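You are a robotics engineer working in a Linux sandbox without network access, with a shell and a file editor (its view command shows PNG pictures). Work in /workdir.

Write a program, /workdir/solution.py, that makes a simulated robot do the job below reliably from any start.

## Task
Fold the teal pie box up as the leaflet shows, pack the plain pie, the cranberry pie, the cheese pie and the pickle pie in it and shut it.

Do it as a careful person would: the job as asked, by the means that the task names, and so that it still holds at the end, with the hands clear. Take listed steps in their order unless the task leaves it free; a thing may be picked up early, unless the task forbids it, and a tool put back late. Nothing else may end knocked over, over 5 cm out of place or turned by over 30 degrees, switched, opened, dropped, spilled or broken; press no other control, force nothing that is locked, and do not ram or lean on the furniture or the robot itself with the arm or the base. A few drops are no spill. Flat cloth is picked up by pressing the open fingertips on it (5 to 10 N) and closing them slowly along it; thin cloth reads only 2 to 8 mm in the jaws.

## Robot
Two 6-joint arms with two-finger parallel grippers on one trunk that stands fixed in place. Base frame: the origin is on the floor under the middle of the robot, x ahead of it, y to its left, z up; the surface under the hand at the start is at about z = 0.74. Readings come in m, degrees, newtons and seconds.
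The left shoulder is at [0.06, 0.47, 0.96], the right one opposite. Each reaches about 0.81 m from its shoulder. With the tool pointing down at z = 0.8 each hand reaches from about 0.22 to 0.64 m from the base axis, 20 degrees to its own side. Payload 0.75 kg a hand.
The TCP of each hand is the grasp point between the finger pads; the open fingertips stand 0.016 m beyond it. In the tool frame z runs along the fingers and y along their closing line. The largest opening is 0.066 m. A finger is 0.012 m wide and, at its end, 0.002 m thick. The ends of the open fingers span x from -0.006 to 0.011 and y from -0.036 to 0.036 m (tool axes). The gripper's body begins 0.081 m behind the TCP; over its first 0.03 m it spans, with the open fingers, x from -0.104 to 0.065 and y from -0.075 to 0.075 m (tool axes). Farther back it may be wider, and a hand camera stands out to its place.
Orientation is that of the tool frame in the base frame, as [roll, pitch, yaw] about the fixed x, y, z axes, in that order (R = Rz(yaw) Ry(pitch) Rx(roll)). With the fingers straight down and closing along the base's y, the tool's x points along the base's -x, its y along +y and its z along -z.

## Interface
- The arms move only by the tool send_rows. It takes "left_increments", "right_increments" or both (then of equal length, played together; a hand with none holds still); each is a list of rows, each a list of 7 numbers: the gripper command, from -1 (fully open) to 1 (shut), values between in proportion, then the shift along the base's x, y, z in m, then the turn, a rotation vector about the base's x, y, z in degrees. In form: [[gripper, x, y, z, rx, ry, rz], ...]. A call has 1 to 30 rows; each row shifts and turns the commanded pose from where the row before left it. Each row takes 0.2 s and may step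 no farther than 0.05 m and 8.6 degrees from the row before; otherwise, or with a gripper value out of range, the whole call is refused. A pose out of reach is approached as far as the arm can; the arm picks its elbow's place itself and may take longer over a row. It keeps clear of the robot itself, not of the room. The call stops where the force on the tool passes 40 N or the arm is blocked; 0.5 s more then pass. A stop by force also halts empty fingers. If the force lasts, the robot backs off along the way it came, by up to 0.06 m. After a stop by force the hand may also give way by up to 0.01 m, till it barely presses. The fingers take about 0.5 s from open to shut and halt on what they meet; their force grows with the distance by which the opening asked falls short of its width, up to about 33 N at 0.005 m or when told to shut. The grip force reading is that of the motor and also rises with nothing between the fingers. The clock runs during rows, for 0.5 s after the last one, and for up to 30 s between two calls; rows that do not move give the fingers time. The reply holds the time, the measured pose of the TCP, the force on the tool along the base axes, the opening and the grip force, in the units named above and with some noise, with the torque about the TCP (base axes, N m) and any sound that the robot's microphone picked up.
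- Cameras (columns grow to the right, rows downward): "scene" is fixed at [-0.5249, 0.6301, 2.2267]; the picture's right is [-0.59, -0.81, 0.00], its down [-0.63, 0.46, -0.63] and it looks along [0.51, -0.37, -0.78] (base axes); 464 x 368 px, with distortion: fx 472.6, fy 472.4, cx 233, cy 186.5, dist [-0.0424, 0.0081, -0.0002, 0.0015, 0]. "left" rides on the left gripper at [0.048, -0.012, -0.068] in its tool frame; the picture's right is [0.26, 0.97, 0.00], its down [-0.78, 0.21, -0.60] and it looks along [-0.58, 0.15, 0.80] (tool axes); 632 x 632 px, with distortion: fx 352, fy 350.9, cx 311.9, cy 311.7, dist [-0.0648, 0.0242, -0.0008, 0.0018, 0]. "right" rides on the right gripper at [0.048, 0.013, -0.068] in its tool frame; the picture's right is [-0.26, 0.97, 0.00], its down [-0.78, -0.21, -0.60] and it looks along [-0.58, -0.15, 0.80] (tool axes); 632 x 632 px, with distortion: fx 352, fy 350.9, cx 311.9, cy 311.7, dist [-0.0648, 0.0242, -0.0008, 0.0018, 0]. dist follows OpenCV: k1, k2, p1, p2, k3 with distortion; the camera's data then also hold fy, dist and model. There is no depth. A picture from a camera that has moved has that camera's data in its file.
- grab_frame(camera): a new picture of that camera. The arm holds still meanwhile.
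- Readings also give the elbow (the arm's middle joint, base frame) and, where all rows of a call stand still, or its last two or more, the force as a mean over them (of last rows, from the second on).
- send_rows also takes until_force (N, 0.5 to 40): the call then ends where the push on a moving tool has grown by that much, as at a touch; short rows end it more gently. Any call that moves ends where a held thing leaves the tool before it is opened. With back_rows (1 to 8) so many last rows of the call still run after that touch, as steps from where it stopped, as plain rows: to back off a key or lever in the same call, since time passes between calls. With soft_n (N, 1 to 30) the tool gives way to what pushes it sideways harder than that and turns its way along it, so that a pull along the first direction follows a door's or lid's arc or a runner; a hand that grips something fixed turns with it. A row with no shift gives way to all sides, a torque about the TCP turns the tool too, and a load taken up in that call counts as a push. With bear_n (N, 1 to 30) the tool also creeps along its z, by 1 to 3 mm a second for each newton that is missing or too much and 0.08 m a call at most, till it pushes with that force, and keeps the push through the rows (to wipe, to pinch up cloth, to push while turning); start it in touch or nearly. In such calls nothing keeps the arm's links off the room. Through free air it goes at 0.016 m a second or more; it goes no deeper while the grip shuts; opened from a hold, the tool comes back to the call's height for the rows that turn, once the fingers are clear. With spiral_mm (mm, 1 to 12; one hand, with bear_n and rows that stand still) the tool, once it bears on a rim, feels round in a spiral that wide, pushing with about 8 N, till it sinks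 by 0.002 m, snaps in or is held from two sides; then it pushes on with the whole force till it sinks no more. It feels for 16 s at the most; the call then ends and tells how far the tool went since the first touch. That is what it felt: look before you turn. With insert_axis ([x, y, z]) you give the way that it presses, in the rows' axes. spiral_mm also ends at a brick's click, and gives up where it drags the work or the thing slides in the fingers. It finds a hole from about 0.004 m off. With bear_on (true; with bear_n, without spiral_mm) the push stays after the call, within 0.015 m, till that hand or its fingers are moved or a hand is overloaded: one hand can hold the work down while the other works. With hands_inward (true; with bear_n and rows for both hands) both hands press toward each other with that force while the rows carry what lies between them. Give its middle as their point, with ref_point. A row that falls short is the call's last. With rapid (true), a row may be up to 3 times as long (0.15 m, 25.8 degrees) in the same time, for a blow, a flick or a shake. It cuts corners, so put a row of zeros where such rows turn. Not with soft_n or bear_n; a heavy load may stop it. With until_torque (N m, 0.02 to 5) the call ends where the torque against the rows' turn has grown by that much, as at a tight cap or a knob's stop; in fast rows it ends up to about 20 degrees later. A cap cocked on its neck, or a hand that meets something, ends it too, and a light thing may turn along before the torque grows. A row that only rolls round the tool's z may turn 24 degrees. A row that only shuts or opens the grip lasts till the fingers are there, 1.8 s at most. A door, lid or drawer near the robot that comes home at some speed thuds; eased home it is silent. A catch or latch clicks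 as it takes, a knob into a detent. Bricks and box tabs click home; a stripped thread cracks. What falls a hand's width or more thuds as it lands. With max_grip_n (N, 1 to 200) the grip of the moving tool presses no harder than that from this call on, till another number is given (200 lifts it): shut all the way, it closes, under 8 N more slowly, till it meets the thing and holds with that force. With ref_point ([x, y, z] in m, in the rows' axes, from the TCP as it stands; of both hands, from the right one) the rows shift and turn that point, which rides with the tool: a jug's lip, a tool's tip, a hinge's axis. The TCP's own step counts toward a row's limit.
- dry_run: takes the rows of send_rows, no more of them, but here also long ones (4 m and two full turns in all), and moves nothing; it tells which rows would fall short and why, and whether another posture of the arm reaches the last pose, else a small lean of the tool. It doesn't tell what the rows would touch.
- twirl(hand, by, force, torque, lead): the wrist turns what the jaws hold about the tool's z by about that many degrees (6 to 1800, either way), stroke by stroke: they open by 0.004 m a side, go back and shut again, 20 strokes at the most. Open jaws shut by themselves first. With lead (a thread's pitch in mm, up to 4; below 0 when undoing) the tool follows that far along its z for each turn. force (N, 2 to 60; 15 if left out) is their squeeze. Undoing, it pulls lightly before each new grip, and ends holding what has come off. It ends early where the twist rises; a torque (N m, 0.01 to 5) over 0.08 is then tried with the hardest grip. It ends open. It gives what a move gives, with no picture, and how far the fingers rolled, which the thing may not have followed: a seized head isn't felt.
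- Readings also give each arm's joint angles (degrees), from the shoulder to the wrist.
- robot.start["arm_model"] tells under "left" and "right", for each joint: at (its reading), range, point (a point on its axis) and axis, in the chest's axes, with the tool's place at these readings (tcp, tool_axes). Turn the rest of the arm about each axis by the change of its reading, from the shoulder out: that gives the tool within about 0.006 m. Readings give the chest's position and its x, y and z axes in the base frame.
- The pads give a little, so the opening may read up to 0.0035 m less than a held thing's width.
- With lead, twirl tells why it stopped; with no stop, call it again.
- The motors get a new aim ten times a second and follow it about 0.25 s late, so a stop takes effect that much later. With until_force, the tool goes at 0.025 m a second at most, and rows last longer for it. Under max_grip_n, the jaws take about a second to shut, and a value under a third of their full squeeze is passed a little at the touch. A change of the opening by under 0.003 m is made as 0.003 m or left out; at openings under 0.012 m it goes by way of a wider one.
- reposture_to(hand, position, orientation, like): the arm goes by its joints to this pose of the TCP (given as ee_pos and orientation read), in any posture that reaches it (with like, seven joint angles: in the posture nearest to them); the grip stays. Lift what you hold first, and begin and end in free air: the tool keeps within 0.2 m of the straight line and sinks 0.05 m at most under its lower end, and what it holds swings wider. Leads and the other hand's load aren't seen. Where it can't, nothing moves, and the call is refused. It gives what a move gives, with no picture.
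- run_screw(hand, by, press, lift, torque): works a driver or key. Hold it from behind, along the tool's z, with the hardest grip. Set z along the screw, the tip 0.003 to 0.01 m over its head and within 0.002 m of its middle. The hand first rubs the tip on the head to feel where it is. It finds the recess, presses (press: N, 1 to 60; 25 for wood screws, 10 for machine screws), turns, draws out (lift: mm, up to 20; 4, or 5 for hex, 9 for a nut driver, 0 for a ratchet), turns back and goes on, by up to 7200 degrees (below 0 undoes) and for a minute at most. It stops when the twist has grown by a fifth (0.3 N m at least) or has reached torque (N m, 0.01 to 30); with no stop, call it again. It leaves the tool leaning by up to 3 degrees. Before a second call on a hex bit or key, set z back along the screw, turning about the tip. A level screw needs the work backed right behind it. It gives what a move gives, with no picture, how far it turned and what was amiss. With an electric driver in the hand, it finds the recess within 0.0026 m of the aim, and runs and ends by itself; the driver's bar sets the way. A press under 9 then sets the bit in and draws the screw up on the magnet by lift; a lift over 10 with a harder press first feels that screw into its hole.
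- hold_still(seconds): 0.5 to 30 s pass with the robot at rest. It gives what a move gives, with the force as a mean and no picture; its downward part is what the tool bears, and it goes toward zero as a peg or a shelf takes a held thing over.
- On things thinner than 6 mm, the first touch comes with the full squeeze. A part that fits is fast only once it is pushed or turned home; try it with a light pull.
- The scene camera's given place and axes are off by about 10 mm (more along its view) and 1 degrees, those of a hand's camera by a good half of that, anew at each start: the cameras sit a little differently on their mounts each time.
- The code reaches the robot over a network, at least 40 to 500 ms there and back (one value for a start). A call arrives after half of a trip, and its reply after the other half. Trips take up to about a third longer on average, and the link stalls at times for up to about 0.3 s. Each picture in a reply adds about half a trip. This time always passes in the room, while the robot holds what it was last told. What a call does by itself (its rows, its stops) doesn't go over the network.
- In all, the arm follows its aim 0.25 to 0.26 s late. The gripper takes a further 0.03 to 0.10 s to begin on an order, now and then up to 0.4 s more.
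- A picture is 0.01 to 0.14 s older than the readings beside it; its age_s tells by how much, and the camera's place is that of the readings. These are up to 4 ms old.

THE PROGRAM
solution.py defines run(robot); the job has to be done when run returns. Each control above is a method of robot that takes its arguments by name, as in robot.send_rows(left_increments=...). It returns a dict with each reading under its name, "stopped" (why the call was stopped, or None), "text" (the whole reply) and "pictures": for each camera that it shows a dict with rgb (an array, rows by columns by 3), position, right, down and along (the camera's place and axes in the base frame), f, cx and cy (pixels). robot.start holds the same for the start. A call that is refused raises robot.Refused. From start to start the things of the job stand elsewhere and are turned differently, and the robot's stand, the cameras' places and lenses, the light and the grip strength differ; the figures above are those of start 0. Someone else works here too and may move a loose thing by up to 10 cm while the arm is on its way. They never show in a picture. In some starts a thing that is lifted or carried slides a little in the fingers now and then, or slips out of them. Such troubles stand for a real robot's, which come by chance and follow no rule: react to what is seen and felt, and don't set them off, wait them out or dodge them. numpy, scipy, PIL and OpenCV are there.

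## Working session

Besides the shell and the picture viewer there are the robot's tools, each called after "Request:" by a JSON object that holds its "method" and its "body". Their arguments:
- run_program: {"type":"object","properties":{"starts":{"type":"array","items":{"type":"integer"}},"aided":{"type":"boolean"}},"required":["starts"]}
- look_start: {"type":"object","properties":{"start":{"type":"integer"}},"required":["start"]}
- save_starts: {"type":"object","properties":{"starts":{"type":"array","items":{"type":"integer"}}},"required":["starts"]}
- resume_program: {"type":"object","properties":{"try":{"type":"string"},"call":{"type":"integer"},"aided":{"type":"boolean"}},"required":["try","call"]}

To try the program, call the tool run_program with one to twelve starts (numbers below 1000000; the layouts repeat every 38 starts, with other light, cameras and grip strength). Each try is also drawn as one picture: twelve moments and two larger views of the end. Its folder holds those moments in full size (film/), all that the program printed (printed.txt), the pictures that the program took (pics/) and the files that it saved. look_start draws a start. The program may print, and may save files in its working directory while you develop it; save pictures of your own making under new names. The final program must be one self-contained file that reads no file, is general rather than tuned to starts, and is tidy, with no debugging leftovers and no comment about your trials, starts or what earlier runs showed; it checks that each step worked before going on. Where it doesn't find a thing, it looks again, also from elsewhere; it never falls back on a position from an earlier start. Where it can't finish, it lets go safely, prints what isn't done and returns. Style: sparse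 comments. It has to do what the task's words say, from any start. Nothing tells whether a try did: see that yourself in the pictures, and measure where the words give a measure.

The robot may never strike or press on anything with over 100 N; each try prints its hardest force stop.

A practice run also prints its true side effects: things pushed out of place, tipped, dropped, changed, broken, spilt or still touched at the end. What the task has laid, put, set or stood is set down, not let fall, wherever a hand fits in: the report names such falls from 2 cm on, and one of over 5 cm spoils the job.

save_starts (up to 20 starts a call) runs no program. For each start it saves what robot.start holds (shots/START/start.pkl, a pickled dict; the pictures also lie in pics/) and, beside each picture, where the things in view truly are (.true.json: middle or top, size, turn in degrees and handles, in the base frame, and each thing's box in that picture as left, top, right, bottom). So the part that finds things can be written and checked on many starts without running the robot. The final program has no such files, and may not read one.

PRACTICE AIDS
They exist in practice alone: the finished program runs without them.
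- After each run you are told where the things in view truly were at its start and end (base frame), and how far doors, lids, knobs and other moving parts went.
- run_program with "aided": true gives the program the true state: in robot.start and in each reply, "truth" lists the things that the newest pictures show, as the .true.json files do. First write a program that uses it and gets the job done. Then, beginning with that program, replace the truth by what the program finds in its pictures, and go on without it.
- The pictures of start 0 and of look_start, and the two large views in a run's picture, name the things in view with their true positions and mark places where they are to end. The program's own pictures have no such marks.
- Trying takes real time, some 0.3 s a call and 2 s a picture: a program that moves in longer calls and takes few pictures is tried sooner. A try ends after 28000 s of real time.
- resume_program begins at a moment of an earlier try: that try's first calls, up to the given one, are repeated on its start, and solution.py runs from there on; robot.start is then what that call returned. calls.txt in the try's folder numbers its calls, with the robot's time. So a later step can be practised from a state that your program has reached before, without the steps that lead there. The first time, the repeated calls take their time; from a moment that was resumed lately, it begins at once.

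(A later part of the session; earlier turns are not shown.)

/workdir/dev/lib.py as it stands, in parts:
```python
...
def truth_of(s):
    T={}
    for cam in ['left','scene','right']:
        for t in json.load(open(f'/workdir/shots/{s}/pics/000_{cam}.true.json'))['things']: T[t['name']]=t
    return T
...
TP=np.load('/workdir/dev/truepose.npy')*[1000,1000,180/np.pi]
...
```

```bash
cd /workdir && cat src/70_fold.py src/75_lid.py
```

```text
# ---------------------------------------------------------------- folding

HOOK_OPENING = 44.0
CREASE_LENGTH = {name: 40.0 if "ear" in name else 160.0 if name[:4] in ("wing", "flap") else 176.0 for name in CREASES}

# A free edge by which a crease is folded: its panel, the way to the crease, places along it with the spots for the
# holding hand, and how far the creases in between give under the load.
Edge = namedtuple("Edge", "crease panel inward places flex")


def rest_after(peak):
    return max(0.6 * (peak - 15), 0.7 * peak - 18, 0)


def side_edge(s):
    return Edge("side" + SIGN[s], "side" + SIGN[s], -s * X, [
        (vec(s * 131.85, y), [(abs(dx - 25) / 60 + (abs(v - y) / 60) ** 2, vec(-s * dx, v))
                              for dx in (10, 40) for v in range(-75, 76, 25) if abs(v - y) <= 80]) for y in (-60, 0, 60)], {})


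def ear_edge(s, ear):
    end = -1 if ear == "fear" else 1
    return Edge("side" + SIGN[s], ear + SIGN[s], -s * X, [
        (vec(s * 130, end * 112), [(abs(dx - 25) / 60 + (110 - y) / 40, vec(-s * dx, end * y))
                                   for dx in (0, 25, 45) for y in (110, 90, 70)])], {ear + SIGN[s]: 28})


def floor_spots(*ys):
    return [(abs(x) / 80 + k / 10, vec(x, y)) for k, y in enumerate(ys) for x in (-25, 0, 25)]


def front_edge(flex):
    return Edge("front", "inner", Y, [(vec(0, -185.3), floor_spots(30, 0, 55))], {"ridge": flex, "inner": flex})


def lid_edge(crease, flex):
    return Edge(crease, "flap", -Y, [(vec(x, 346.2), floor_spots(0, -25, 25, -45)) for x in (0, -30, 30)], flex)


def loaded(box, edge, angle, load=1.0):
    """The carton with an edge's crease at an angle and the creases in between bent by a share of the full load."""
    return box.bent({edge.crease: angle} | {c: box.angles[c] + k * min(load, 1) for c, k in edge.flex.items()})


def pad_cost(box, inward, finger, lean_wanted):
    """How well each tool orientation turns a finger's pad to an edge, leaning back from it like a spatula."""
    pad = -finger * ORIENTATIONS[:, :, 1]
    lean = np.degrees(np.arcsin(pad[:, 2]))
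    askew = np.degrees(np.arccos(np.clip(unit(pad[:, :2]) @ box.way(*inward)[:2], -1, 1)))
    roll = np.degrees(np.arcsin(np.abs(ORIENTATIONS[:, 2, 0])))
    cost = ((lean - lean_wanted) / 16) ** 2 + (askew / 22) ** 2 + (roll / 45) ** 2
    return np.where((lean > 7) & (lean < lean_wanted + 14) & (askew < 26), cost, np.inf)


def crease_force(box, crease, p, bend=60.0):
    """The force at p that holds a crease bent so far beyond its rest."""
    F = box.frames()[crease]
    way = np.cross(F[:3, :3] @ PANELS[crease][2], p - apply(F, vec(*PANELS[crease][1], 0)))
    return way / (way @ way) * CREASE_LENGTH[crease] * np.clip(bend / 36, 0, 1.15)


def nip_stops(box, edge, place, R, finger, top, preload):
    """A fingertip presses on the cut edge of a flat panel and takes it up by friction."""
    inward, start = box.way(*edge.inward), box.angles[edge.crease]
    p = box.point(edge.panel, *place, -CARD / 2)

    def stop(p, push=NO_FORCE, shape=box, way=Z):
        return Stop(standing(R, HOOK_OPENING, finger, p), HOOK_OPENING, push, shape, way)

    down = -Z * (p[2] < TABLE + 2.5)
    stops = [stop(p - inward * 11 + Z * 32), stop(p - inward * 7), stop(p - inward * 7, 3 * down), stop(p, inward + 2 * down),
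             stop(p, inward * preload + 2 * down)]
    for angle in np.linspace(start, top, 8)[1:]:
        shape = loaded(box, edge, angle, (angle - start) / 20)
        p = shape.point(edge.panel, *place, -CARD / 2)
        lift = crease_force(shape, edge.crease, p, 2.4 * (angle - start))
        chord = unit(np.cross(box.way(*PANELS[edge.crease][2]), lift))
        stops.append(stop(p, chord * preload + lift, shape, unit(lift)))
    after = box.bent({c: max(rest_after(shape.angles[c]), box.angles[c]) for c in CREASES})
    return stops + [stop(p, NO_FORCE, shape), stop(p - inward * 20 + Z * 12, NO_FORCE, after)]


def hooked(box, edge, place, R, finger, gap=0.0, depth=13.0):
    """The tool's pose with a finger reaching round a panel's free edge to its outer face."""
    F = box.frames()[edge.panel][:3, :3]
    pad = -finger * R[:, 1]
    share = pad @ F[:, 2] if pad @ F @ edge.inward > 0 else 1.0
    for d in np.arange(depth, -1, -0.7):
        T = touching(box, edge.panel, *(place + edge.inward[:2] * d * share), R, HOOK_OPENING, finger)
        if apply(T, finger_points(HOOK_OPENING))[:, 2].min() > TABLE - 0.3:
            break
    return shifted(T, -box.way(*edge.inward) * gap)


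def hook_stops(box, edge, place, R, finger, peak, depth=13.0):
    """A finger gets behind a panel that stands ajar and folds it to the peak angle. The last four stops let it go."""
    start, pad = box.angles[edge.crease], -finger * R[:, 1]
    up = unit(np.cross(pad, box.way(*PANELS[edge.crease][2])))
    up *= np.sign(up[2])
    first, gap = hooked(box, edge, place, R, finger, 7, depth), box.point(edge.panel, *place)[2] - TABLE - 2.5
    down = -3 * Z * (gap < depth)
    stops = [Stop(shifted(first, up * (depth + 20)), HOOK_OPENING, NO_FORCE, box), Stop(first, HOOK_OPENING, down, box)]
    for angle in np.r_[start, start + 5, np.linspace(start + 12, peak, int((peak - start) / 14) + 1)]:
        shape = loaded(box, edge, angle, (angle - start) / 12)
        F = shape.frames()[edge.panel][:3, :3]
        along = F @ edge.inward
        T = hooked(shape, edge, place, R, finger, depth=np.interp(-pad @ along, [-0.55, 0], [min(gap, depth), depth]))
        force = crease_force(shape, edge.crease, apply(T, fingertip(HOOK_OPENING, finger)), (angle - start + 3) * (1 + (start < 25)))
        force += unit(force) * np.clip(0.5 * (angle - 132), 0, 7) * edge.crease.startswith("side")
        slope = np.clip(1.2 * (pad @ along) / max(pad @ unit(force), 0.05), 0, 2.0)
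        push = force + along * (np.linalg.norm(force) + 0.5) * slope + down * (angle == start)
        stops.append(Stop(T, HOOK_OPENING, push, shape, unit(force)))
    rest = rest_after(peak)
    for angle, load in (((2 * peak + rest) / 3, 0.5), ((peak + 2 * rest) / 3, 0.2), (rest, 0)):
        shape = loaded(box, edge, angle, load)
        T = hooked(shape, edge, place, R, finger, 6 * (angle == rest), depth)
        stops.append(Stop(T, HOOK_OPENING, load * crease_force(shape, edge.crease, apply(T, fingertip(HOOK_OPENING, finger))), shape))
    return stops + [Stop(shifted(stops[-1].T, up * (depth + 25)), HOOK_OPENING, NO_FORCE, shape)]


def pinch_stops(box, edge, place, lean, flip, least, peak, depth=24.0):
    """Both fingers take a panel by its faces and turn it about its crease, which they keep on the table."""
    along = rot(Z * lean) @ edge.inward
    grasp = pose(vec(*place, 0) + edge.inward * depth, np.stack([np.cross(flip * Z, along), flip * Z, along], 1)) @ pose(-fingertip(0))

    def stop(angle, opening, push=NO_FORCE, back=0.0):
        shape, F = box.bent({edge.crease: angle}), box.bent({edge.crease: max(angle, least)}).frames()[edge.panel]
        slip = apply((shape.frames()[edge.panel] - F) @ grasp, fingertip(0))
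        return Stop(shifted(F @ grasp, slip - back * F[:3, :3] @ edge.inward), opening, push, shape)

    start, rest = box.angles[edge.crease], rest_after(peak) + 4
    return [stop(start, 30, back=depth + 18), stop(start, 30), stop(start, 0)] + \
        [stop(a, 0, -Z * 4) for a in np.linspace(max(start, least), peak, 7)] + \
        [stop(a, 0, -Z * 3) for a in np.linspace(peak, rest, 4)[1:]] + [stop(rest, 26), stop(rest, 26, back=depth + 18)]


def ear_spot(ear, reach=40.0, height=15.0):
    return (1 if ear[-1] == "+" else -1) * (86.5 + height), (1 if ear[0] == "b" else -1) * (88.3 + reach)


def ear_cost(box, ear, finger):
    """The fingertip has to meet an ear first: a push high up tips the side in and jams the ear on the floor."""
    ribs = np.array([(x, finger * y, -1) for x in (0.206, -0.362) for y in (0, 0.425)])
    normals = np.array([box.bent({ear: a}).frames()[ear][:3, 2] for a in (0, 35)])
    overhang = np.einsum("nij,rj,ki->nrk", ORIENTATIONS, ribs, normals).max((1, 2))
    facing = -finger * ORIENTATIONS[:, :, 1] @ normals[0]
    tilt = np.degrees(np.arccos(-ORIENTATIONS[:, 2, 2]))
    return np.where((overhang < 0.06) & (facing > 0.6) & (tilt < 43), (tilt / 40) ** 2 + 4 * np.maximum(overhang + 0.05, 0), np.inf)


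def ear_stops(box, ear, R, finger, peak):
    """A finger sweeps an ear round its upright crease."""
    start, rest = box.angles[ear], rest_after(peak)
    up = unit(Z - R[:, 2])

    def stop(angle, load, gap=0.0, lift=0.0):
        shape = box.bent({ear: angle})
        push = load * crease_force(shape, ear, shape.point(ear, *ear_spot(ear)))
        return Stop(shifted(touching(shape, ear, *ear_spot(ear), R, HOOK_OPENING, finger, gap), up * lift), HOOK_OPENING, push, shape)

    return [stop(start, 0, 12, 50), stop(start, 0, 12)] + [stop(a, a > start) for a in np.linspace(start, peak, 9)] + \
        [stop((2 * peak + rest) / 3, 0.5), stop((peak + 2 * rest) / 3, 0), stop(rest, 0, 7), stop(rest, 0, 7, 50)]


def roll_stops(box, u, roll, finger, lean):
    """One finger rolls the inner wall over the front wall; the other backs the front wall up, and the two squeeze."""
    start, rolled = box.angles["front"], box.angles["ridge"] + box.angles["inner"]

    def stop(front, total, load=1.0, gap=0.0, lift=0.0):
        ridge = np.interp(total, [0, rolled, max(rolled + 40, 115), 180], [0, box.angles["ridge"], 70, 90])
        shape = box.bent({"front": front, "ridge": ridge, "inner": total - ridge})
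        tilt = np.interp(total, [100, 165], [lean, 0])
        R = box.T[:3, :3] @ rot(X * tilt) @ rot(Y * roll) @ aim(-Z, -finger * X)
        reach = np.interp(total, [40, 90, 180], [27, 32, 32])
        T = touching(shape, "inner", u, -143.5 - reach, R, 0, finger, gap)
        room = inv(shape.frames()["front"])
        tip = apply(room @ T, fingertip(0))[2]
        opening = np.clip((tip + CARD / 2 + 1) / cos(tilt), 42 * (total < 90), 60)
        T = shifted(T, Z * lift) @ pose(-Y * finger * opening / 2)
        force = load * crease_force(shape, "front" if front < 90 else "inner", apply(T, fingertip(opening, finger)))
        if total > 100:
            force = force * [0, 0, 1]
        return Stop(T, opening, force, shape, shape.frames()["inner"][:3, 2])

    stops = [stop(start, rolled, 0, 8, 42), stop(start, rolled, 0, 8)] + \
        [stop(a, rolled + 13 * (a - start) / (90 - start), (a - start) / (90 - start)) for a in np.linspace(start, 89.9, 4)] + \
        [stop(90, total) for total in np.linspace(rolled + 28, 180, 13)]
    return stops + [stops[-1]._replace(T=stops[-1].T @ pose(-Z * k), opening=24, push=NO_FORCE) for k in (0, 50)]


class Folder(Planner):
    def plan_edge(self, edges, stops, angles, lean, **how):
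        """The best plan, over edges, places, hands and fingers, for a stroke on a free edge."""
        groups, turn = [], self.box.T[:3, :3].T
        for edge in edges:
            for place, spots in edge.places:
                points = [loaded(self.box, edge, a, a != angles[0]).point(edge.panel, *place) for a in angles]
                for hand in HANDS:
                    options = [(cost, finger, lambda box, R=turn @ R, finger=finger, place=place, edge=edge:
                                stops(box, edge, place, box.T[:3, :3] @ R, finger, **how))
                               for finger in (1, -1) for cost, R in self.reachable(
                                   hand, points, pad_cost(self.box, edge.inward, finger, lean), HOOK_OPENING, finger)]
                    groups.append((hand, options, [edge.panel, edge.crease], spots))
        return self.best_of(groups)

    def plan_nip(self, edges, top, preload):
        return self.plan_edge(edges, nip_stops, (0, top), 14, top=top, preload=preload)

    def plan_hook(self, edge, peak, depth=13.0):
        start = self.box.angles[edge.crease]
        return self.plan_edge([edge], hook_stops, (start, (start + peak) / 2, peak), 25, peak=peak, depth=depth)

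    def plan_pinch(self, edge, peak):
        options = [((lean / 60) ** 2 + abs(place[1]) / 150 + max(least - self.box.angles[edge.crease], 0) / 30, 0,
                    lambda box, how=(place, lean, flip, least): pinch_stops(box, edge, *how, peak))
                   for place, _ in edge.places for lean in range(-45, 46, 15) for flip in (1, -1) for least in (0, 60, 72)]
        return self.best_of([(hand, options, [edge.panel], None, 30) for hand in HANDS])

    def plan_ear(self, ear, peak):
        turn, end = self.box.T[:3, :3].T, np.sign(ear_spot(ear)[1])
        points = [self.box.bent({ear: a}).point(ear, *ear_spot(ear)) for a in (0, 70, peak)]
        spots = floor_spots(-end * 20, -end * 50) + (floor_spots(90) if end < 0 else [])
        return self.best_of([(hand, [(k, finger, lambda box, R=turn @ R, finger=finger: ear_stops(box, ear, box.T[:3, :3] @ R, finger, peak))
                                     for finger in (1, -1) for k, R in self.reachable(
                                         hand, points, ear_cost(self.box, ear, finger), HOOK_OPENING, finger)], [ear], spots)
                             for hand in HANDS])

    def plan_roll(self):
        options = [((roll / 30) ** 2 + abs(u) / 30 + abs(lean - 22) / 20, finger, lambda box, how=(u, roll, finger, lean): roll_stops(box, *how))
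                   for u in (0, -20, 20) for roll in range(-40, 41, 10) for finger in (1, -1) for lean in (22, 12)]
        return self.best_of([(hand, options, ["front", "ridge", "inner"], floor_spots(50, 25, 75)) for hand in HANDS])

    def begin(self, plan):
        """Gets ready for a stroke, looks where the carton is and returns the stops."""
        self.take_up(plan)
        self.observe(plan.hand)
        return plan.stops(self.box)

    def bail_out(self, hand):
        arm = self[hand]
        self.stroke(hand, [Stop(shifted(arm.T, Z * k), arm.grip, NO_FORCE, None) for k in (10, 40)])

    def nip(self, plan):
        stops = self.begin(plan)
        for part in (stops[1:3], stops[3:4], stops[4:5]):
            self.stroke(plan.hand, part, step=3.5)
        if self.drive(plan.hand, stops[5:-2], step=3, follow=True):
            self.stroke(plan.hand, stops[-2:])
            self.box = stops[-1].box
        else:
            self.bail_out(plan.hand)
        self.observe(plan.hand)

    def hook(self, plan, seconds):
        stops = self.begin(plan)
        self.stroke(plan.hand, stops[1:2])
        if self.drive(plan.hand, stops[2:-4] + stops[-5:-4]):
            self.pause(seconds)
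            self.stroke(plan.hand, stops[-4:], step=7)
            self.box = stops[-1].box
        else:
            self.bail_out(plan.hand)
        self.observe(plan.hand)

    def pinch(self, plan, seconds):
        stops = self.begin(plan)
        self.stroke(plan.hand, stops[:2])
        self.grip(plan.hand, 0, 3)
        self.stroke(plan.hand, stops[3:-5])
        self.trace(plan.hand)
        self.pause(seconds)
        self.stroke(plan.hand, stops[-5:-2], step=7, turn=5)
        self.grip(plan.hand, 26, 3)
        self.stroke(plan.hand, stops[-1:])
        self.box = stops[-1].box
        self.observe(plan.hand)

    def sweep(self, plan, seconds):
        stops = self.begin(plan)
        self.stroke(plan.hand, stops[:-4])
        self.trace(plan.hand)
        self.pause(seconds)
        self.stroke(plan.hand, stops[-4:], step=7)
        self.box = stops[-1].box
        self.observe(plan.hand)

    def roll(self, plan):
        stops = self.begin(plan)
        self.stroke(plan.hand, stops[:2])
        for stop in stops[2:-2]:
            self.stroke(plan.hand, [stop], step=3)
            if stop.box.angles["front"] == 90 and stop.box.angles['ridge']+stop.box.angles['inner']>120: self.trace(plan.hand, f"T {stop.box.angles['ridge']+stop.box.angles['inner']:.0f} open {self[plan.hand].opening:.0f}/{stop.opening:.0f}")
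            if self[plan.hand].lag[2] < -7:
                self.stroke(plan.hand, [Stop(shifted(self[plan.hand].T, self.box.way(0, -y, z)), 42, NO_FORCE, None) for y, z in ((0, 0), (10, 25), (30, 55))])
                self.observe(plan.hand)
                return False
        self.grip(plan.hand, 0, 4)
        self.trace(plan.hand, f"open {self[plan.hand].opening:.0f}")
        self.stroke(plan.hand, stops[-2:-1])
        self.grip(plan.hand, 24, 2)
        self.stroke(plan.hand, stops[-1:])
        self.box = stops[-1].box
        self.observe(plan.hand)
        return True
# ---------------------------------------------------------------- the lid

# For each panel that hangs on the lid: the way out from its crease, and points on the crease with the side to reach them from.
HEMS = {"wing" + SIGN[s]: (s * X, [(vec(s * 82.1, y, 0), s) for y in (279, 270)]) for s in SIGN} | {
    "flap": (Y, [(vec(x, 309.6, 0), side) for x in (0, -35, 35) for side in (1, -1)])}
HEM_WIDTH = 36.6


def grasp_at(p, along, flip):
    """The tool's pose in the flat blank, closing across the card with its fingertips at p; finger flip is on the inner face."""
    return pose(p, np.stack([np.cross(flip * Z, along), flip * Z, along], 1)) @ pose(-fingertip(0))


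def backed(stop, distance):
    return stop._replace(T=stop.T @ pose(-Z * distance))


def raise_stops(box, u, lean, flip, bend, pull):
    """The fingers take the lid by its flap and pull on it as they swing it up, which brings the back wall along."""
    grasp = grasp_at(vec(u, 322, 0), rot(Z * lean) @ -Y, flip)

    def stop(back, lid, opening=0, force=0.0):
        shape = box.bent({"back": back, "lid": lid, "flap": np.interp(back + lid, [80, 118], [0, -bend])})
        return Stop(shape.frames()["flap"] @ grasp, opening, shape.frames()["lid"][:3, :3] @ vec(0, force, 0.12 * force), shape)

    back, lid = box.angles["back"], box.angles["lid"]
    lifted = stop(back, max(lid, 36 - back), 44)
    first = lifted._replace(T=shifted(lifted.T, box.point("flap", u, 322) - lifted.box.point("flap", u, 322)), box=box)
    last = stop(46, lid + 6, 26)
    return [backed(first, 45), first, lifted, lifted._replace(opening=0)] + \
        [stop(b, 28, force=pull) for b in np.linspace(back + 8, 90, 8)] + \
        [stop(76, 22, force=pull / 2), stop(62, 18), stop(46, lid + 6), last, backed(last, 45)]


def bend_stops(box, panel, point, lean, flip, lower, peak):
    """The fingers take a wing or the flap by its faces and turn it in, laying the lid back by a share meanwhile."""
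    out = HEMS[panel][0]
    grasp = grasp_at(point + out * 19, rot(Z * lean) @ -out, flip)
    start, rest = box.angles[panel], rest_after(peak)

    def stop(angle, opening=0):
        keep = 1 - lower * np.clip((angle - start) / (peak - start), 0, 1)
        shape = box.bent({panel: angle, "back": box.angles["back"] * keep, "lid": box.angles["lid"] * keep})
        return Stop(shape.frames()[panel] @ grasp, opening, NO_FORCE, shape)

    return [backed(stop(start, 36), 42), stop(start, 36)] + [stop(a) for a in np.linspace(start, peak, 9)] + \
        [stop(a) for a in np.linspace(peak, rest, 4)[1:]] + [stop(rest, 22), backed(stop(rest, 22), 42)]


def clamp_stops(box, panel, point, lean, flip, most, peak, reach=29.0):
    """One finger on the back of the lid and one on a standing wing or flap squeeze the corner between them flat."""
    out, F = HEMS[panel][0], box.frames()["lid"]
    start = box.angles[panel]

    def stop(angle, force=0.0, above=0.0, behind=0.0):
        tip = min(90 - angle / 2, most)
        turn = rot(np.cross(Z, out) * tip)
        R = turn @ grasp_at(point, rot(Z * lean) @ -out, flip)[:3, :3]
        p = point + out * (reach * cos(angle) + CARD / 2 * sin(angle)) + Z * (reach * sin(angle) - CARD / 2 * cos(angle))
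        width = (p[2] + CARD / 2) / cos(tip) + behind + np.interp(angle, [95, 125], [3, -1.5])
        p = p + np.sign(R[:, 0] @ turn @ out) * R[:, 0] * TIP_WIDTH / 2 + turn @ Z * (above - width) / 2
        return Stop(F @ pose(p, R) @ pose(-fingertip(0)), min(width + above, MAX_OPEN), F[:3, :3] @ -out * force, box.bent({panel: angle}))

    first, last = stop(start, 0, 11, 5), stop(peak, 0, 38, 6)._replace(box=box.bent({panel: rest_after(peak)}))
    return [backed(first, 55), first] + \
        [stop(a, np.interp(a, [start, start + 15, 115, 135], [0, 3, 3, 0])) for a in np.linspace(start, peak, 12)] + [last, backed(last, 60)]


class Packer(Folder):
    def plan_raise(self, pull):
        options = [(abs(u) / 40 + (lean / 45) ** 2 + bend / 40, 0, lambda box, how=(u, lean, flip, bend): raise_stops(box, *how, pull))
                   for u in (0, -25, 25) for lean in range(-45, 46, 15) for flip in (-1, 1) for bend in (0, 15, 30)]
        return self.best_of([(hand, options, ["flap"], floor_spots(10, -10, -30), 30) for hand in HANDS])

    def plan_bend(self, panel, peak):
        lowers = (0, 0.4, 0.8) if panel == "flap" else (0,)
        options = [((lean / 130) ** 2 + lower + i / 10, 0, lambda box, how=(point, side * lean, flip, lower): bend_stops(box, panel, *how, peak))
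                   for i, (point, side) in enumerate(HEMS[panel][1]) for lean in range(0, 76, 5) for flip in (-1, 1) for lower in lowers]
        return self.best_of([(hand, options, [panel], floor_spots(10, -10, -30), 30) for hand in HANDS])

    def plan_clamp(self, panel, peak):
        options = [((lean / 130) ** 2 + i / 10 + (50 - most) / 30, 0, lambda box, how=(point, side * lean, flip, most): clamp_stops(box, panel, *how, peak))
                   for i, (point, side) in enumerate(HEMS[panel][1]) for lean in range(0, 71, 10) for flip in (-1, 1) for most in (50, 40, 30)]
        return self.best_of([(hand, options, [panel, "lid"] + ["flap"], floor_spots(10, -10, -30), 30) for hand in HANDS])

    def play_plan(self, plan, peak, seconds):
        """Plays a stroke, waiting for the fingers where they open or shut, and holds the stop with the index peak."""
        stops = self.begin(plan)
        for part in (stops[:peak + 1 or None], stops[peak + 1:]):
            batch = []
            for stop in part:
                if abs(stop.opening - (batch[-1].opening if batch else self[plan.hand].grip)) > 18:
                    self.stroke(plan.hand, batch + [stop] * 3, step=6, turn=4)
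                    batch = []
                else:
                    batch.append(stop)
            if batch:
                self.stroke(plan.hand, batch, step=6, turn=4)
            if seconds:
                self.trace(plan.hand, f"open {self[plan.hand].opening:.1f}")
            self.pause(seconds)
            seconds = 0
        self.box = stops[-1].box
        self.observe(plan.hand)
```

```bash
cd /workdir && cat src/80_close.py dev/exp/close54.py dev/exp/util.py dev/devlog.py dev/build.py dev/off.py dev/lib.py dev/p.sh dev/exp/look.py
```

```text
# ---------------------------------------------------------------- shutting the lid

LID_AJAR = 68.0


def fork(end, tilt, yaw, flip):
    """A tool orientation in the box frame that points at the rear (end 1) or front (-1) with one finger over the other, and the lower finger."""
    R = rot(Z * yaw) @ aim(vec(0, -end * sin(tilt), -cos(tilt)), flip * X)
    return R, -end * flip


def rear_stops(box, u, yaw, flip):
    """The lower finger sets the back wall upright; then the hand turns about it, and the upper finger brings the lid over."""
    def stop(tilt, y, force, back=90.0, z=36.0):
        R, low = fork(1, tilt, yaw * tilt / 70, flip)
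        T = pose(vec(u, y, z) - R @ fingertip(MAX_OPEN, low), R)
        tip = apply(T, fingertip(MAX_OPEN + 2 * TIP_THICK, -low)) - vec(0, 91.5 + 44.9 * cos(back), CARD / 2 + 44.9 * sin(back))
        shape = box.bent({"back": back, "lid": max(atan(tip[2], tip[1]) + 1 - back, box.angles["lid"])})
        return Stop(box.T @ T, MAX_OPEN, box.way(0, -force, 0) - Z * 3 * cos(tilt) * (force > 0), shape, -box.way(*Y))

    back, lid = box.angles["back"], box.angles["lid"]
    far = 132 + 44.9 * cos(back) + (100 - 44.9 * sin(back)) / np.tan(np.radians(np.clip(back + lid, 40, 89)))
    return [stop(68, far, 0, back)] + [stop(68, y, f, b) for y, f, b in zip(np.linspace(far - 18, 93, 5), (0, 1, 2, 4, 7), np.linspace(back, 90, 5))] + \
        [stop(tilt, 93, force) for tilt, force in ((60, 8), (52, 8), (44, 7), (37, 5), (31, 3))]


def fence_stops(box, u, yaw, flip):
    """The shut fingers stand against the front wall."""
    R = box.T[:3, :3] @ fork(-1, 46, yaw, flip)[0]
    T = touching(box, "front", u, -124, R, 0, 0)
    return [Stop(shifted(T, box.way(0, -25, 30)), 0, NO_FORCE, box), Stop(shifted(T, box.way(0, -6, 0)), 0, NO_FORCE, box), Stop(T, 0, NO_FORCE, box)]


def tuck_stops(box, u, yaw, flip, reach=21.0, most=107.0):
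    """One finger on the lid and one on the flap lead the flap in behind the front wall; then the upper one presses the lid home."""
    start, lid = box.angles["flap"], box.angles["lid"]

    def stop(lid, flap, force=0.0, gap=0.0):
        shape = box.bent({"lid": lid, "flap": flap})
        R, low = fork(-1, 40 + 0.3 * (90 - lid), yaw, flip)
        opening = 36.0
        R = box.T[:3, :3] @ R
        T = pose(shape.point("flap", u, 309.6 + reach, -CARD / 2) - R @ fingertip(opening, low), R)
        return Stop(T @ pose(-Z * gap), opening, box.way(0, force, 0), shape, box.way(*Y))

    def press(lid, tilt, opening, force):
        shape = box.bent({"lid": lid, "flap": 90})
        R, low = fork(-1, tilt, yaw * tilt / 43, flip)
        R = box.T[:3, :3] @ R
        return Stop(pose(shape.point("lid", u, 281, -CARD / 2) - R @ fingertip(opening, -low), R), opening, -Z * force, shape, -Z)

    last = press(91, 12, 62, 6)
    return [stop(lid, start, 0, 45), stop(lid, start, 0, 8)] + [stop(lid, a, 7 * (a - start) / (most - start)) for a in np.linspace(start, most, 5)] + \
        [stop(a, most, 7) for a in np.linspace(lid, 81, 4)[1:]] + \
        [press(81.5, 22, 42, 2), press(82, 14, 58, 2), press(86, 12, 62, 4), last, last._replace(T=shifted(last.T, Z * 50), push=NO_FORCE)]


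class Closer(Packer):
    def duet(self, stops, step=5.0, turn=3.0):
        """Plays equally long lists of stops on both hands in step."""
        tracks = {hand: [] for hand in stops}
        for both in zip(*stops.values()):
            parts = [self.track(hand, [(stop.T, stop.push)], stop.opening, step, turn, track[-1] if track else None)
                     for (hand, track), stop in zip(tracks.items(), both)]
            count = max(map(len, parts))
            for track, part in zip(tracks.values(), parts):
                track += [part[(k * len(part)) // count] for k in range(count)]
        self.play(tracks)
def tips(c,h): return ' '.join(str(apply(inv(c.box.T),c[h].tip(f))[1:]) for f in ((1,-1) if c[h].opening>9 else (0,)))
def horn(box,u,yaw,flip,tilt,y,z,force):
    R,low=fork(-1,tilt,yaw,flip)
    return Stop(box.T@pose(vec(u,y,z)-R@fingertip(2*TIP_THICK,-low),R),0,box.way(0,force,0),box)
def rear(box,u,yaw,flip,tilt,fy,fz,y=93,z=36):
    R,low=fork(1,tilt,yaw*tilt/70,flip)
    return Stop(box.T@pose(vec(u,y,z)-R@fingertip(MAX_OPEN,low),R),MAX_OPEN,box.way(0,-fy,-fz),box)
def run(robot):
    c=start27(robot); A,B='left','right'
    c[A].finger=-1; c[B].finger=0
    c.stroke(B,[horn(c.box,0,0,-1,32,-135,62,0)]); c.observe(B); b=c.box
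    ea,eb=np.zeros(3),np.zeros(3)
    for tilt,y,f,lt,fz in ((30,-115,0,29,3),(30,-100,1.5,29,3),(30,-90,3,29,3),(34,-82,4.5,29,4),(40,-76,6,29,5),(42,-75,6,29,6),(42,-75,6,26,8),(42,-75,6,23,10),(42,-76,6,20,12),(42,-78,6,17,12),(42,-86,3,15,11),(42,-110,0,14,10),(42,-130,0,10,12),(42,-130,0,8,15)):
        r,h=rear(b,0,0,-1,lt,f+1,fz),horn(b,0,0,-1,tilt,y,56,f)
        c.duet({A:[r._replace(T=shifted(r.T,ea))],B:[h._replace(T=shifted(h.T,eb))]},step=4)
        la,lb=c[A].lag-ea,c[B].lag-eb
        c.look(A); tr(c,B,f"{tips(c,A)} | {tips(c,B)} e {ea[1:]} {eb[1:]}")
        ea=np.clip(ea+0.6*la*[0,1,1],[-9,-9,-12],[9,5,5]); eb=np.clip(eb+0.6*(lb-la*[0,1,0])*[0,1,1],-5,12)
    c.pause(20); ckpt(c,'pressed')
    c.stroke(A,[rear(b,0,0,-1,10,0,0,98,40),rear(b,0,0,-1,14,0,0,110,70),rear(b,0,0,-1,30,0,0,150,130)])
    c.look(A); tr(c,B,'off'); c.pause(30); c.look(A); c.look('scene'); tr(c,B,'later')
import time as _t
def lagof(c,h): return inv(c.box.T)[:3,:3]@c[h].lag
def desc(c,plan):
    if plan is None: return print('no plan')
    s=plan.stops(c.box); T=inv(c.box.T)@s[1].T; Q=c.joints_along(plan.hand,s); hold=plan.hold; I=lambda v:np.round(v).astype(int).tolist()
    print(f'PLAN {plan.cost:.2f} {plan.hand} at {I(T[:3,3])} z {I(T[:3,2]*100)} y {I(T[:3,1]*100)} ease {-1 if Q is None else ease(Q).min():.0f}', '' if hold is None else f'hold {I(hold[:2,3])} z {I(hold[:3,2]*100)} y {I(hold[:2,1]*100)}')
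class Dev(globals().get('Job',Closer)):
    def observe(c,hand,*a,**k):
        v=c.look(hand); t=c.robot.truth
        ang={k:t[n]['now'] for k,n in TNAME.items() if n in t and t[n]['n']==c.robot.n}
        b,(T,),info=fit_carton([v],c.box.bent(ang),(1.0,0.2),(8.0,4.0),{k:3.0 for k,a in c.box.bent(ang).angles.items() if abs(a)>5},reaches=WIDE_SEARCH)
        print(c.robot.n,' see',hand[0],b.T[:2,3],round(b.yaw,1),f"{info['hits']}/{info['sought']}",'||',tangles(c))
        c.box=b.bent(c.box.angles|ang) if info['hits']>40 else c.box.bent(ang)
    verbose=True
    def trace(c,hand,tag=''):
        if c.verbose: tr(c,hand,f'  {tag} lag {lagof(c,hand)} F {np.linalg.norm(c[hand].force):.0f}')
    def take_up(c,plan): desc(c,plan); super().take_up(plan)
def tr(c,cam,tag=''):
    c.look(cam); print(c.robot.n,tag,'||',tangles(c))
def start27(robot,cls=None):
    c=begin(robot,cls or Dev)
    if len(c.fixtures)==1:
        c.fixtures=[PLATFORM,block(pose((415,-309,TABLE),rot(Z*100)),(-95,-95,0),(95,95,8)),block(pose((415,-309,TABLE),rot(Z*100)),(-72,-72,0),(72,72,37)),
                    block(pose((560,60,TABLE),rot(Z*-8)@rot(Y*35)),(0,-220,0),(50,220,320))]
    return c
def low(c,h,q=None):
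    P=apply(inv(c.box.T)@(c[h].T if q is None else c[h].pose_at(q)),finger_points(c[h].opening)); return P[P[:,2].argmin()]
import pickle as _pk, base64 as _b64
np.set_printoptions(precision=1, suppress=True, linewidth=200)
class Logged:
    def __init__(s, robot):
        s.robot, s.start, s.Refused, s.f, s.n, s.truth, s.note = robot, robot.start, robot.Refused, open('log.pkl', 'wb'), 0, {}, None
        s.put('start', {}, robot.start)
    def put(s, name, kw, r):
        for t in r.get('truth', []) or []: s.truth[t['name'].replace('teal pie box ', '')] = dict(t, n=s.n)
        r = dict(r); r['pictures'] = {k: dict(c, rgb=cv2.imencode('.png', c['rgb'])[1].ravel()) for k, c in r.get('pictures', {}).items()}
        _pk.dump(dict(name=name, kw=kw, reply=r, n=s.n, note=s.note() if s.note else None), s.f); s.f.flush()
    def __getattr__(s, name):
        def call(**kw):
            r = getattr(s.robot, name)(**kw); s.n += 1; s.put(name, kw, r)
            for l in r["text"].splitlines():
                if not l.startswith(("left","right","clock","chest","taken","truth")): print(s.n,"!",l[:110])
            return r
        return call
def _state(c):
    d={k:v for k,v in c.__dict__.items() if k not in ('robot','arms','box')}
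    d['arms']={h:dict(c[h].__dict__) for h in HANDS}; d['box']=None if c.box is None else (c.box.T,dict(c.box.angles)); d['n']=c.robot.n; d['truth']=c.robot.truth
    return d
def ckpt(c,name):
    _pk.dump(_state(c),open(f'ck_{name}.pkl','wb')); print('CKPT',name,c.robot.n)
def begin(robot,cls=None):
    robot=Logged(robot); c=(cls or Cell)(robot)
    if RESUME:
        d=_pk.loads(_b64.b64decode(RESUME)); robot.n=d.pop('n'); robot.truth=d.pop('truth')
        for h,a in d.pop('arms').items(): c[h].__dict__.update(a)
        if 'left_ee_pos' in robot.start:
            if robot.start.get('clock',0)>0: [c[h].update(robot.start) for h in HANDS]
        T,ang=d.pop('box'); c.box=Carton(0,0,0,ang); c.box.T=T; d.pop('verbose',0); c.__dict__.update(d)
    robot.note=lambda:dict(state=_pk.dumps(_state(c)),box=None if c.box is None else (c.box.T.copy(),dict(c.box.angles)),**{h:dict(errors=c[h].errors,mount=c[h].mount,aimed=c[h].aimed,command=c[h].command) for h in HANDS})
    return c
TNAME={'side-':'left side','side+':'right side','fear-':'left front ear','fear+':'right front ear','bear-':'left back ear','bear+':'right back ear','front':'front wall','ridge':'wall top','inner':'inner wall','back':'back wall','lid':'lid','wing-':'left lid wing','wing+':'right lid wing','flap':'lid flap'}
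_LAST={}
def tangles(c):
    """only what changed"""
    t=c.robot.truth; n=c.robot.n
    b=t.get('teal pie box'); now={k:round(t[v]['now']) for k,v in TNAME.items() if v in t and t[v]['n']==n}
    if b and b['n']==n: now['box']=f"{b['centre'][0]*1000:.0f},{b['centre'][1]*1000:.0f},{b['yaw']:.0f}{'/%d'%b['tilt'] if b['tilt'] else ''}"
    out=' '.join(f'{k}={v}' for k,v in now.items() if _LAST.get(k,0)!=v); _LAST.update(now); return out
FING={}
def show(c,tag,cam=None):
    if cam: c.look(cam)
    s=' | '.join(f"{h[0]} tip {apply(inv(c.box.T),c[h].tip(FING.get(h,0)))} lag {inv(c.box.T)[:3,:3]@apply(c[h].goal-c[h].T,Z*TIP_Z)} F {inv(c.box.T)[:3,:3]@c[h].force}" for h in HANDS if np.abs(c[h].aimed-PARK).max()>1)
    print(c.robot.n,tag,s,'||',tangles(c) if cam else '')
"""build.py [EXP [RUN:CKPT]]"""
import sys, glob, base64, pickle
parts=[open(f).read() for f in sorted(glob.glob('/workdir/src/*.py'))]
if len(sys.argv)>1:
    res=''
    if len(sys.argv)>2:
        r,name=sys.argv[2].split(':'); f=glob.glob(f'/workdir/runs/{r if "_" in r else "%03d_"%int(r)}*')[0]
        if name.isdigit():
            L=open(f+'/log.pkl','rb')
            while (e:=pickle.load(L))['n']!=int(name): pass
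            b=e['note']['state']
        else: b=open(f+f'/ck_{name}.pkl','rb').read()
        res=base64.b64encode(b).decode()
        print('resume',f,'call',pickle.loads(b)['n'])
    parts.append(f'RESUME="{res}"\n'+open('/workdir/dev/devlog.py').read()); parts.append(open('/workdir/dev/exp/util.py').read()); parts.append(open(f'/workdir/dev/exp/{sys.argv[1]}.py').read())
open('/workdir/solution.py','w').write('\n\n'.join(p.rstrip('\n')+'\n' for p in parts))
compile(open('/workdir/solution.py').read(),'solution.py','exec')
"""offline planning test: loads a checkpoint without a robot"""
exec(open('/workdir/dev/lib.py').read())
import base64,time
def offline(ck,start=27):
    global RESUME
    r,name=ck.split(':'); d=_g.glob(f'/workdir/runs/{r if "_" in r else "%03d_"%int(r)}*')[0]
    if name.isdigit():
        L=open(d+'/log.pkl','rb')
        while (e:=pickle.load(L))['n']!=int(name): pass
        b=e['note']['state']
    else: b=open(d+f'/ck_{name}.pkl','rb').read()
    RESUME=base64.b64encode(b).decode()
    exec(open('/workdir/dev/devlog.py').read(),globals()); exec(open('/workdir/dev/exp/util.py').read(),globals())
    class R: start=pickle.load(open(f'/workdir/shots/27/start.pkl','rb')); Refused=Exception
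    os.chdir('/tmp'); return start27(R())
import glob as _g, pickle, json, sys, os
for _f in sorted(_g.glob('/workdir/src/*.py')): exec(compile(open(_f).read(),_f,'exec'))
np.set_printoptions(precision=2,suppress=True,linewidth=170)
def lastrun(k=-1): return sorted(_g.glob('/workdir/runs/*'),key=lambda s:int(os.path.basename(s).split('_')[0]))[k]
def rundir(n): return _g.glob(f'/workdir/runs/{int(n):03d}_*')[0]
def loadlog(d):
    out=[]
    with open(d+'/log.pkl','rb') as f:
        while True:
            try: out.append(pickle.load(f))
            except EOFError: break
    for e in out:
        for c in e['reply'].get('pictures',{}).values():
            if c['rgb'].ndim==1: c['rgb']=cv2.imdecode(c['rgb'],1)
    return out
def truth_of(s):
    T={}
    for cam in ['left','scene','right']:
        for t in json.load(open(f'/workdir/shots/{s}/pics/000_{cam}.true.json'))['things']: T[t['name']]=t
    return T
def rd(r,h): return pose(np.array(r[h+'_ee_pos'])*1000,Rotation.from_euler('xyz',r[h+'_orientation'],degrees=True).as_matrix())
def draw(view,carton,T=None,tag=''):
    T=view.T if T is None else T
    im=view.rgb[...,::-1].copy(); P,u,n,o,free=visible_edges(view,T,np.array(list(carton.frames().values())))
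    for a,f in zip(u,free): cv2.circle(im,tuple(np.round(a*8).astype(int)),8,(0,0,255) if f else (0,255,255),-1,cv2.LINE_AA,3)
    im[view.hidden>0]=im[view.hidden>0]*0.7+[50,0,0]
    cv2.putText(im,str(tag),(5,im.shape[0]-10),0,0.8,(0,255,255),2)
    return im
def montage(ims,cols,w,name='m'):
    ims=[cv2.resize(i,(w,int(w*i.shape[0]/i.shape[1])),interpolation=cv2.INTER_AREA if w<i.shape[1] else cv2.INTER_CUBIC) for i in ims]
    H=max(i.shape[0] for i in ims); ims=[np.pad(i,((0,H-i.shape[0]),(0,0),(0,0))) for i in ims]
    while len(ims)%cols: ims.append(np.zeros_like(ims[0]))
    cv2.imwrite(f'/workdir/view/{name}.png',np.vstack([np.hstack(ims[i:i+cols]) for i in range(0,len(ims),cols)]))
TP=np.load('/workdir/dev/truepose.npy')*[1000,1000,180/np.pi]
TNAME={'side-':'left side','side+':'right side','fear-':'left front ear','fear+':'right front ear','bear-':'left back ear','bear+':'right back ear','front':'front wall','ridge':'wall top','inner':'inner wall','back':'back wall','lid':'lid','wing-':'left lid wing','wing+':'right lid wing','flap':'lid flap'}
def views_of(run,which=None):
    """(n, camera, view with the model's pose, truth dict so far, note)"""
    last,truth=None,{}
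    for e in loadlog(rundir(run) if not isinstance(run,str) else run):
        r=e['reply']
        for t in r.get('truth',[]) or []: truth[t['name'].replace('teal pie box ','')]=dict(t,n=e['n'])
        if 'left_ee_pos' in r: last=r
        if e['name']=='grab_frame' and (which is None or e['n'] in which):
            h=e['kw']['camera']; v=View(r['pictures'][h])
            if h in HANDS: A=Arm(h,last); A.errors=e['note'][h]['errors']; v.T=A.T@e['note'][h]['mount']; v.arm=A
            for g in HANDS:
                A=Arm(g,last); A.errors=e['note'][g]['errors']; A.cover(v,g==h)
            yield e['n'],h,v,dict(truth),e['note']
def tang(truth): return {k:truth[n]['now'] for k,n in TNAME.items() if n in truth}
#!/bin/bash
d=$(ls -d /workdir/runs/* | sort | tail -1); [ -n "$1" ] && d=$(ls -d /workdir/runs/$(printf %03d $((10#$1)))_* | head -1)
sed -e 's/  */ /g' -e 's/\. / /g' -e 's/\.\]/]/g' -e 's/\[ /[/g' -e 's/ 741\] yaw/]/' -e 's/\.0 tilt 0//' $d/printed.txt | cut -c1-230
def run(robot):
    t0=_t.time(); c=begin(robot,Dev); m=c.survey(); print('misses',m,c.box.T[:2,3],c.box.yaw,_t.time()-t0)
    c.fixtures=[PLATFORM,block(np.eye(4),(500,-700,0),(900,700,1000))]
    c.look('scene'); c.look_at('left',vec(640,120,860),420,vec(1,-.2,-.9)); c.park('left')
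    p=np.mean([np.array(t['centre'])*1000 for n,t in c.robot.truth.items() if n.endswith(' pie')],0)
    c.look_at('right',p,300); c.look_at('right',p,200); c.look_at('right',vec(280,0,TABLE),330); c.park('right')
    ckpt(c,'surveyed'); print({k:(v['centre'],v['yaw']) for k,v in c.robot.truth.items() if 'leaflet' in k or 'tray' in k},_t.time()-t0)
```

```bash
cd /workdir && cat > /tmp/lay.py <<'E'
exec(open('/workdir/dev/lib.py').read())
out={}
for s in range(38):
    T=truth_of(s); 
    L=[t for n,t in T.items() if 'leaflet' in n]; R=[t for n,t in T.items() if 'tray' in n]
    l=L[0] if L else None; r=R[0] if R else None
    if s==0: print(l,r,list(T))
    f=None
    if l:
        c=np.array(l['centre'])*1000; yaw=l['yaw']; f=(c[0],c[1],yaw)
    g=None if r is None else (*(np.array(r['centre'])*1000)[:2],r['yaw'])
    print(s,np.round(TP[s]).astype(int),'leaf',None if f is None else np.round(f).astype(int),'tray',None if g is None else np.round(g).astype(int))
    out[s]=(TP[s],f,g)
pickle.dump(out,open('/workdir/dev/layouts.pkl','wb'))
E
python3 /tmp/lay.py
```

```text
None {'name': 'pie tray', 'centre': [0.39, -0.284, 0.744], 'size': [0.19, 0.19, 0.008], 'yaw': 179.0, 'tilt': 0, 'foot_top_z': [0.74, 0.748], 'box': [245, -14, 522, 248]} ['teal pie box', 'plain pie', 'teal pie box inside', 'cranberry pie', 'cheese pie', 'pickle pie', 'pie tray', 'teal pie box left side', 'teal pie box left back ear', 'teal pie box left front ear', 'teal pie box back wall', 'teal pie box front wall', 'teal pie box wall top', 'teal pie box left lid wing', 'teal pie box inner wall', 'teal pie box lid']
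0 [440 121  34] leaf None tray [ 390 -284  179]
1 [443 139   9] leaf None tray [ 412 -225 -111]
2 [469  39   8] leaf None tray [ 388 -266  157]
3 [469  91 -16] leaf None tray [ 470 -351  -48]
4 [390 180 -23] leaf None tray [ 446 -207 -125]
5 [388 124 -15] leaf None tray [ 426 -291   65]
6 [478  69 -24] leaf None tray [ 502 -293 -122]
7 [350  91 -20] leaf None tray [ 350 -292  152]
8 [274  69  31] leaf None tray [ 321 -339  171]
9 [398 137  20] leaf None tray [ 437 -227  102]
10 [394 150  37] leaf None tray [ 364 -284  -13]
11 [320 141  11] leaf None tray [ 339 -207  144]
12 [431  66   9] leaf None tray [ 383 -299  -92]
13 [326 171 -14] leaf None tray [ 442 -197  119]
14 [433 189  14] leaf None tray [ 415 -203   91]
15 [429  93 -25] leaf None tray [ 315 -245 -173]
16 [362 138 -20] leaf None tray [ 281 -202   -8]
17 [479 143   9] leaf None tray [ 370 -190  137]
18 [411  76  -2] leaf None tray [ 484 -227   26]
19 [414 127   4] leaf None tray [ 351 -254  -18]
20 [405  61  -8] leaf None tray [ 364 -283  100]
21 [445 159   9] leaf None tray [ 411 -219 -128]
22 [368 179 159] leaf None tray [ 319 -312  -51]
23 [359 158  16] leaf None tray [ 433 -205  125]
24 [323 184  -7] leaf None tray [ 369 -144  100]
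25 [ 403  220 -159] leaf None tray [ 353 -245 -171]
26 [387 136 164] leaf None tray [ 292 -352   -8]
27 [365  60 -12] leaf None tray [ 415 -309  100]
28 [325 228  -5] leaf None tray [ 453 -200 -123]
29 [406 131  27] leaf None tray [ 430 -289   76]
30 [371   1 -29] leaf None tray [ 344 -343 -174]
31 [501 212  13] leaf None tray None
32 [290  67   1] leaf None tray None
33 [369 134 -17] leaf None tray [ 315 -302  136]
34 [321 171  25] leaf [595 165 -86] tray None
35 [374 159  24] leaf None tray [ 463 -286   12]
36 [440 125  28] leaf None tray [ 464 -260  -34]
37 [456  35  -4] leaf None tray [ 433 -285   91]
```

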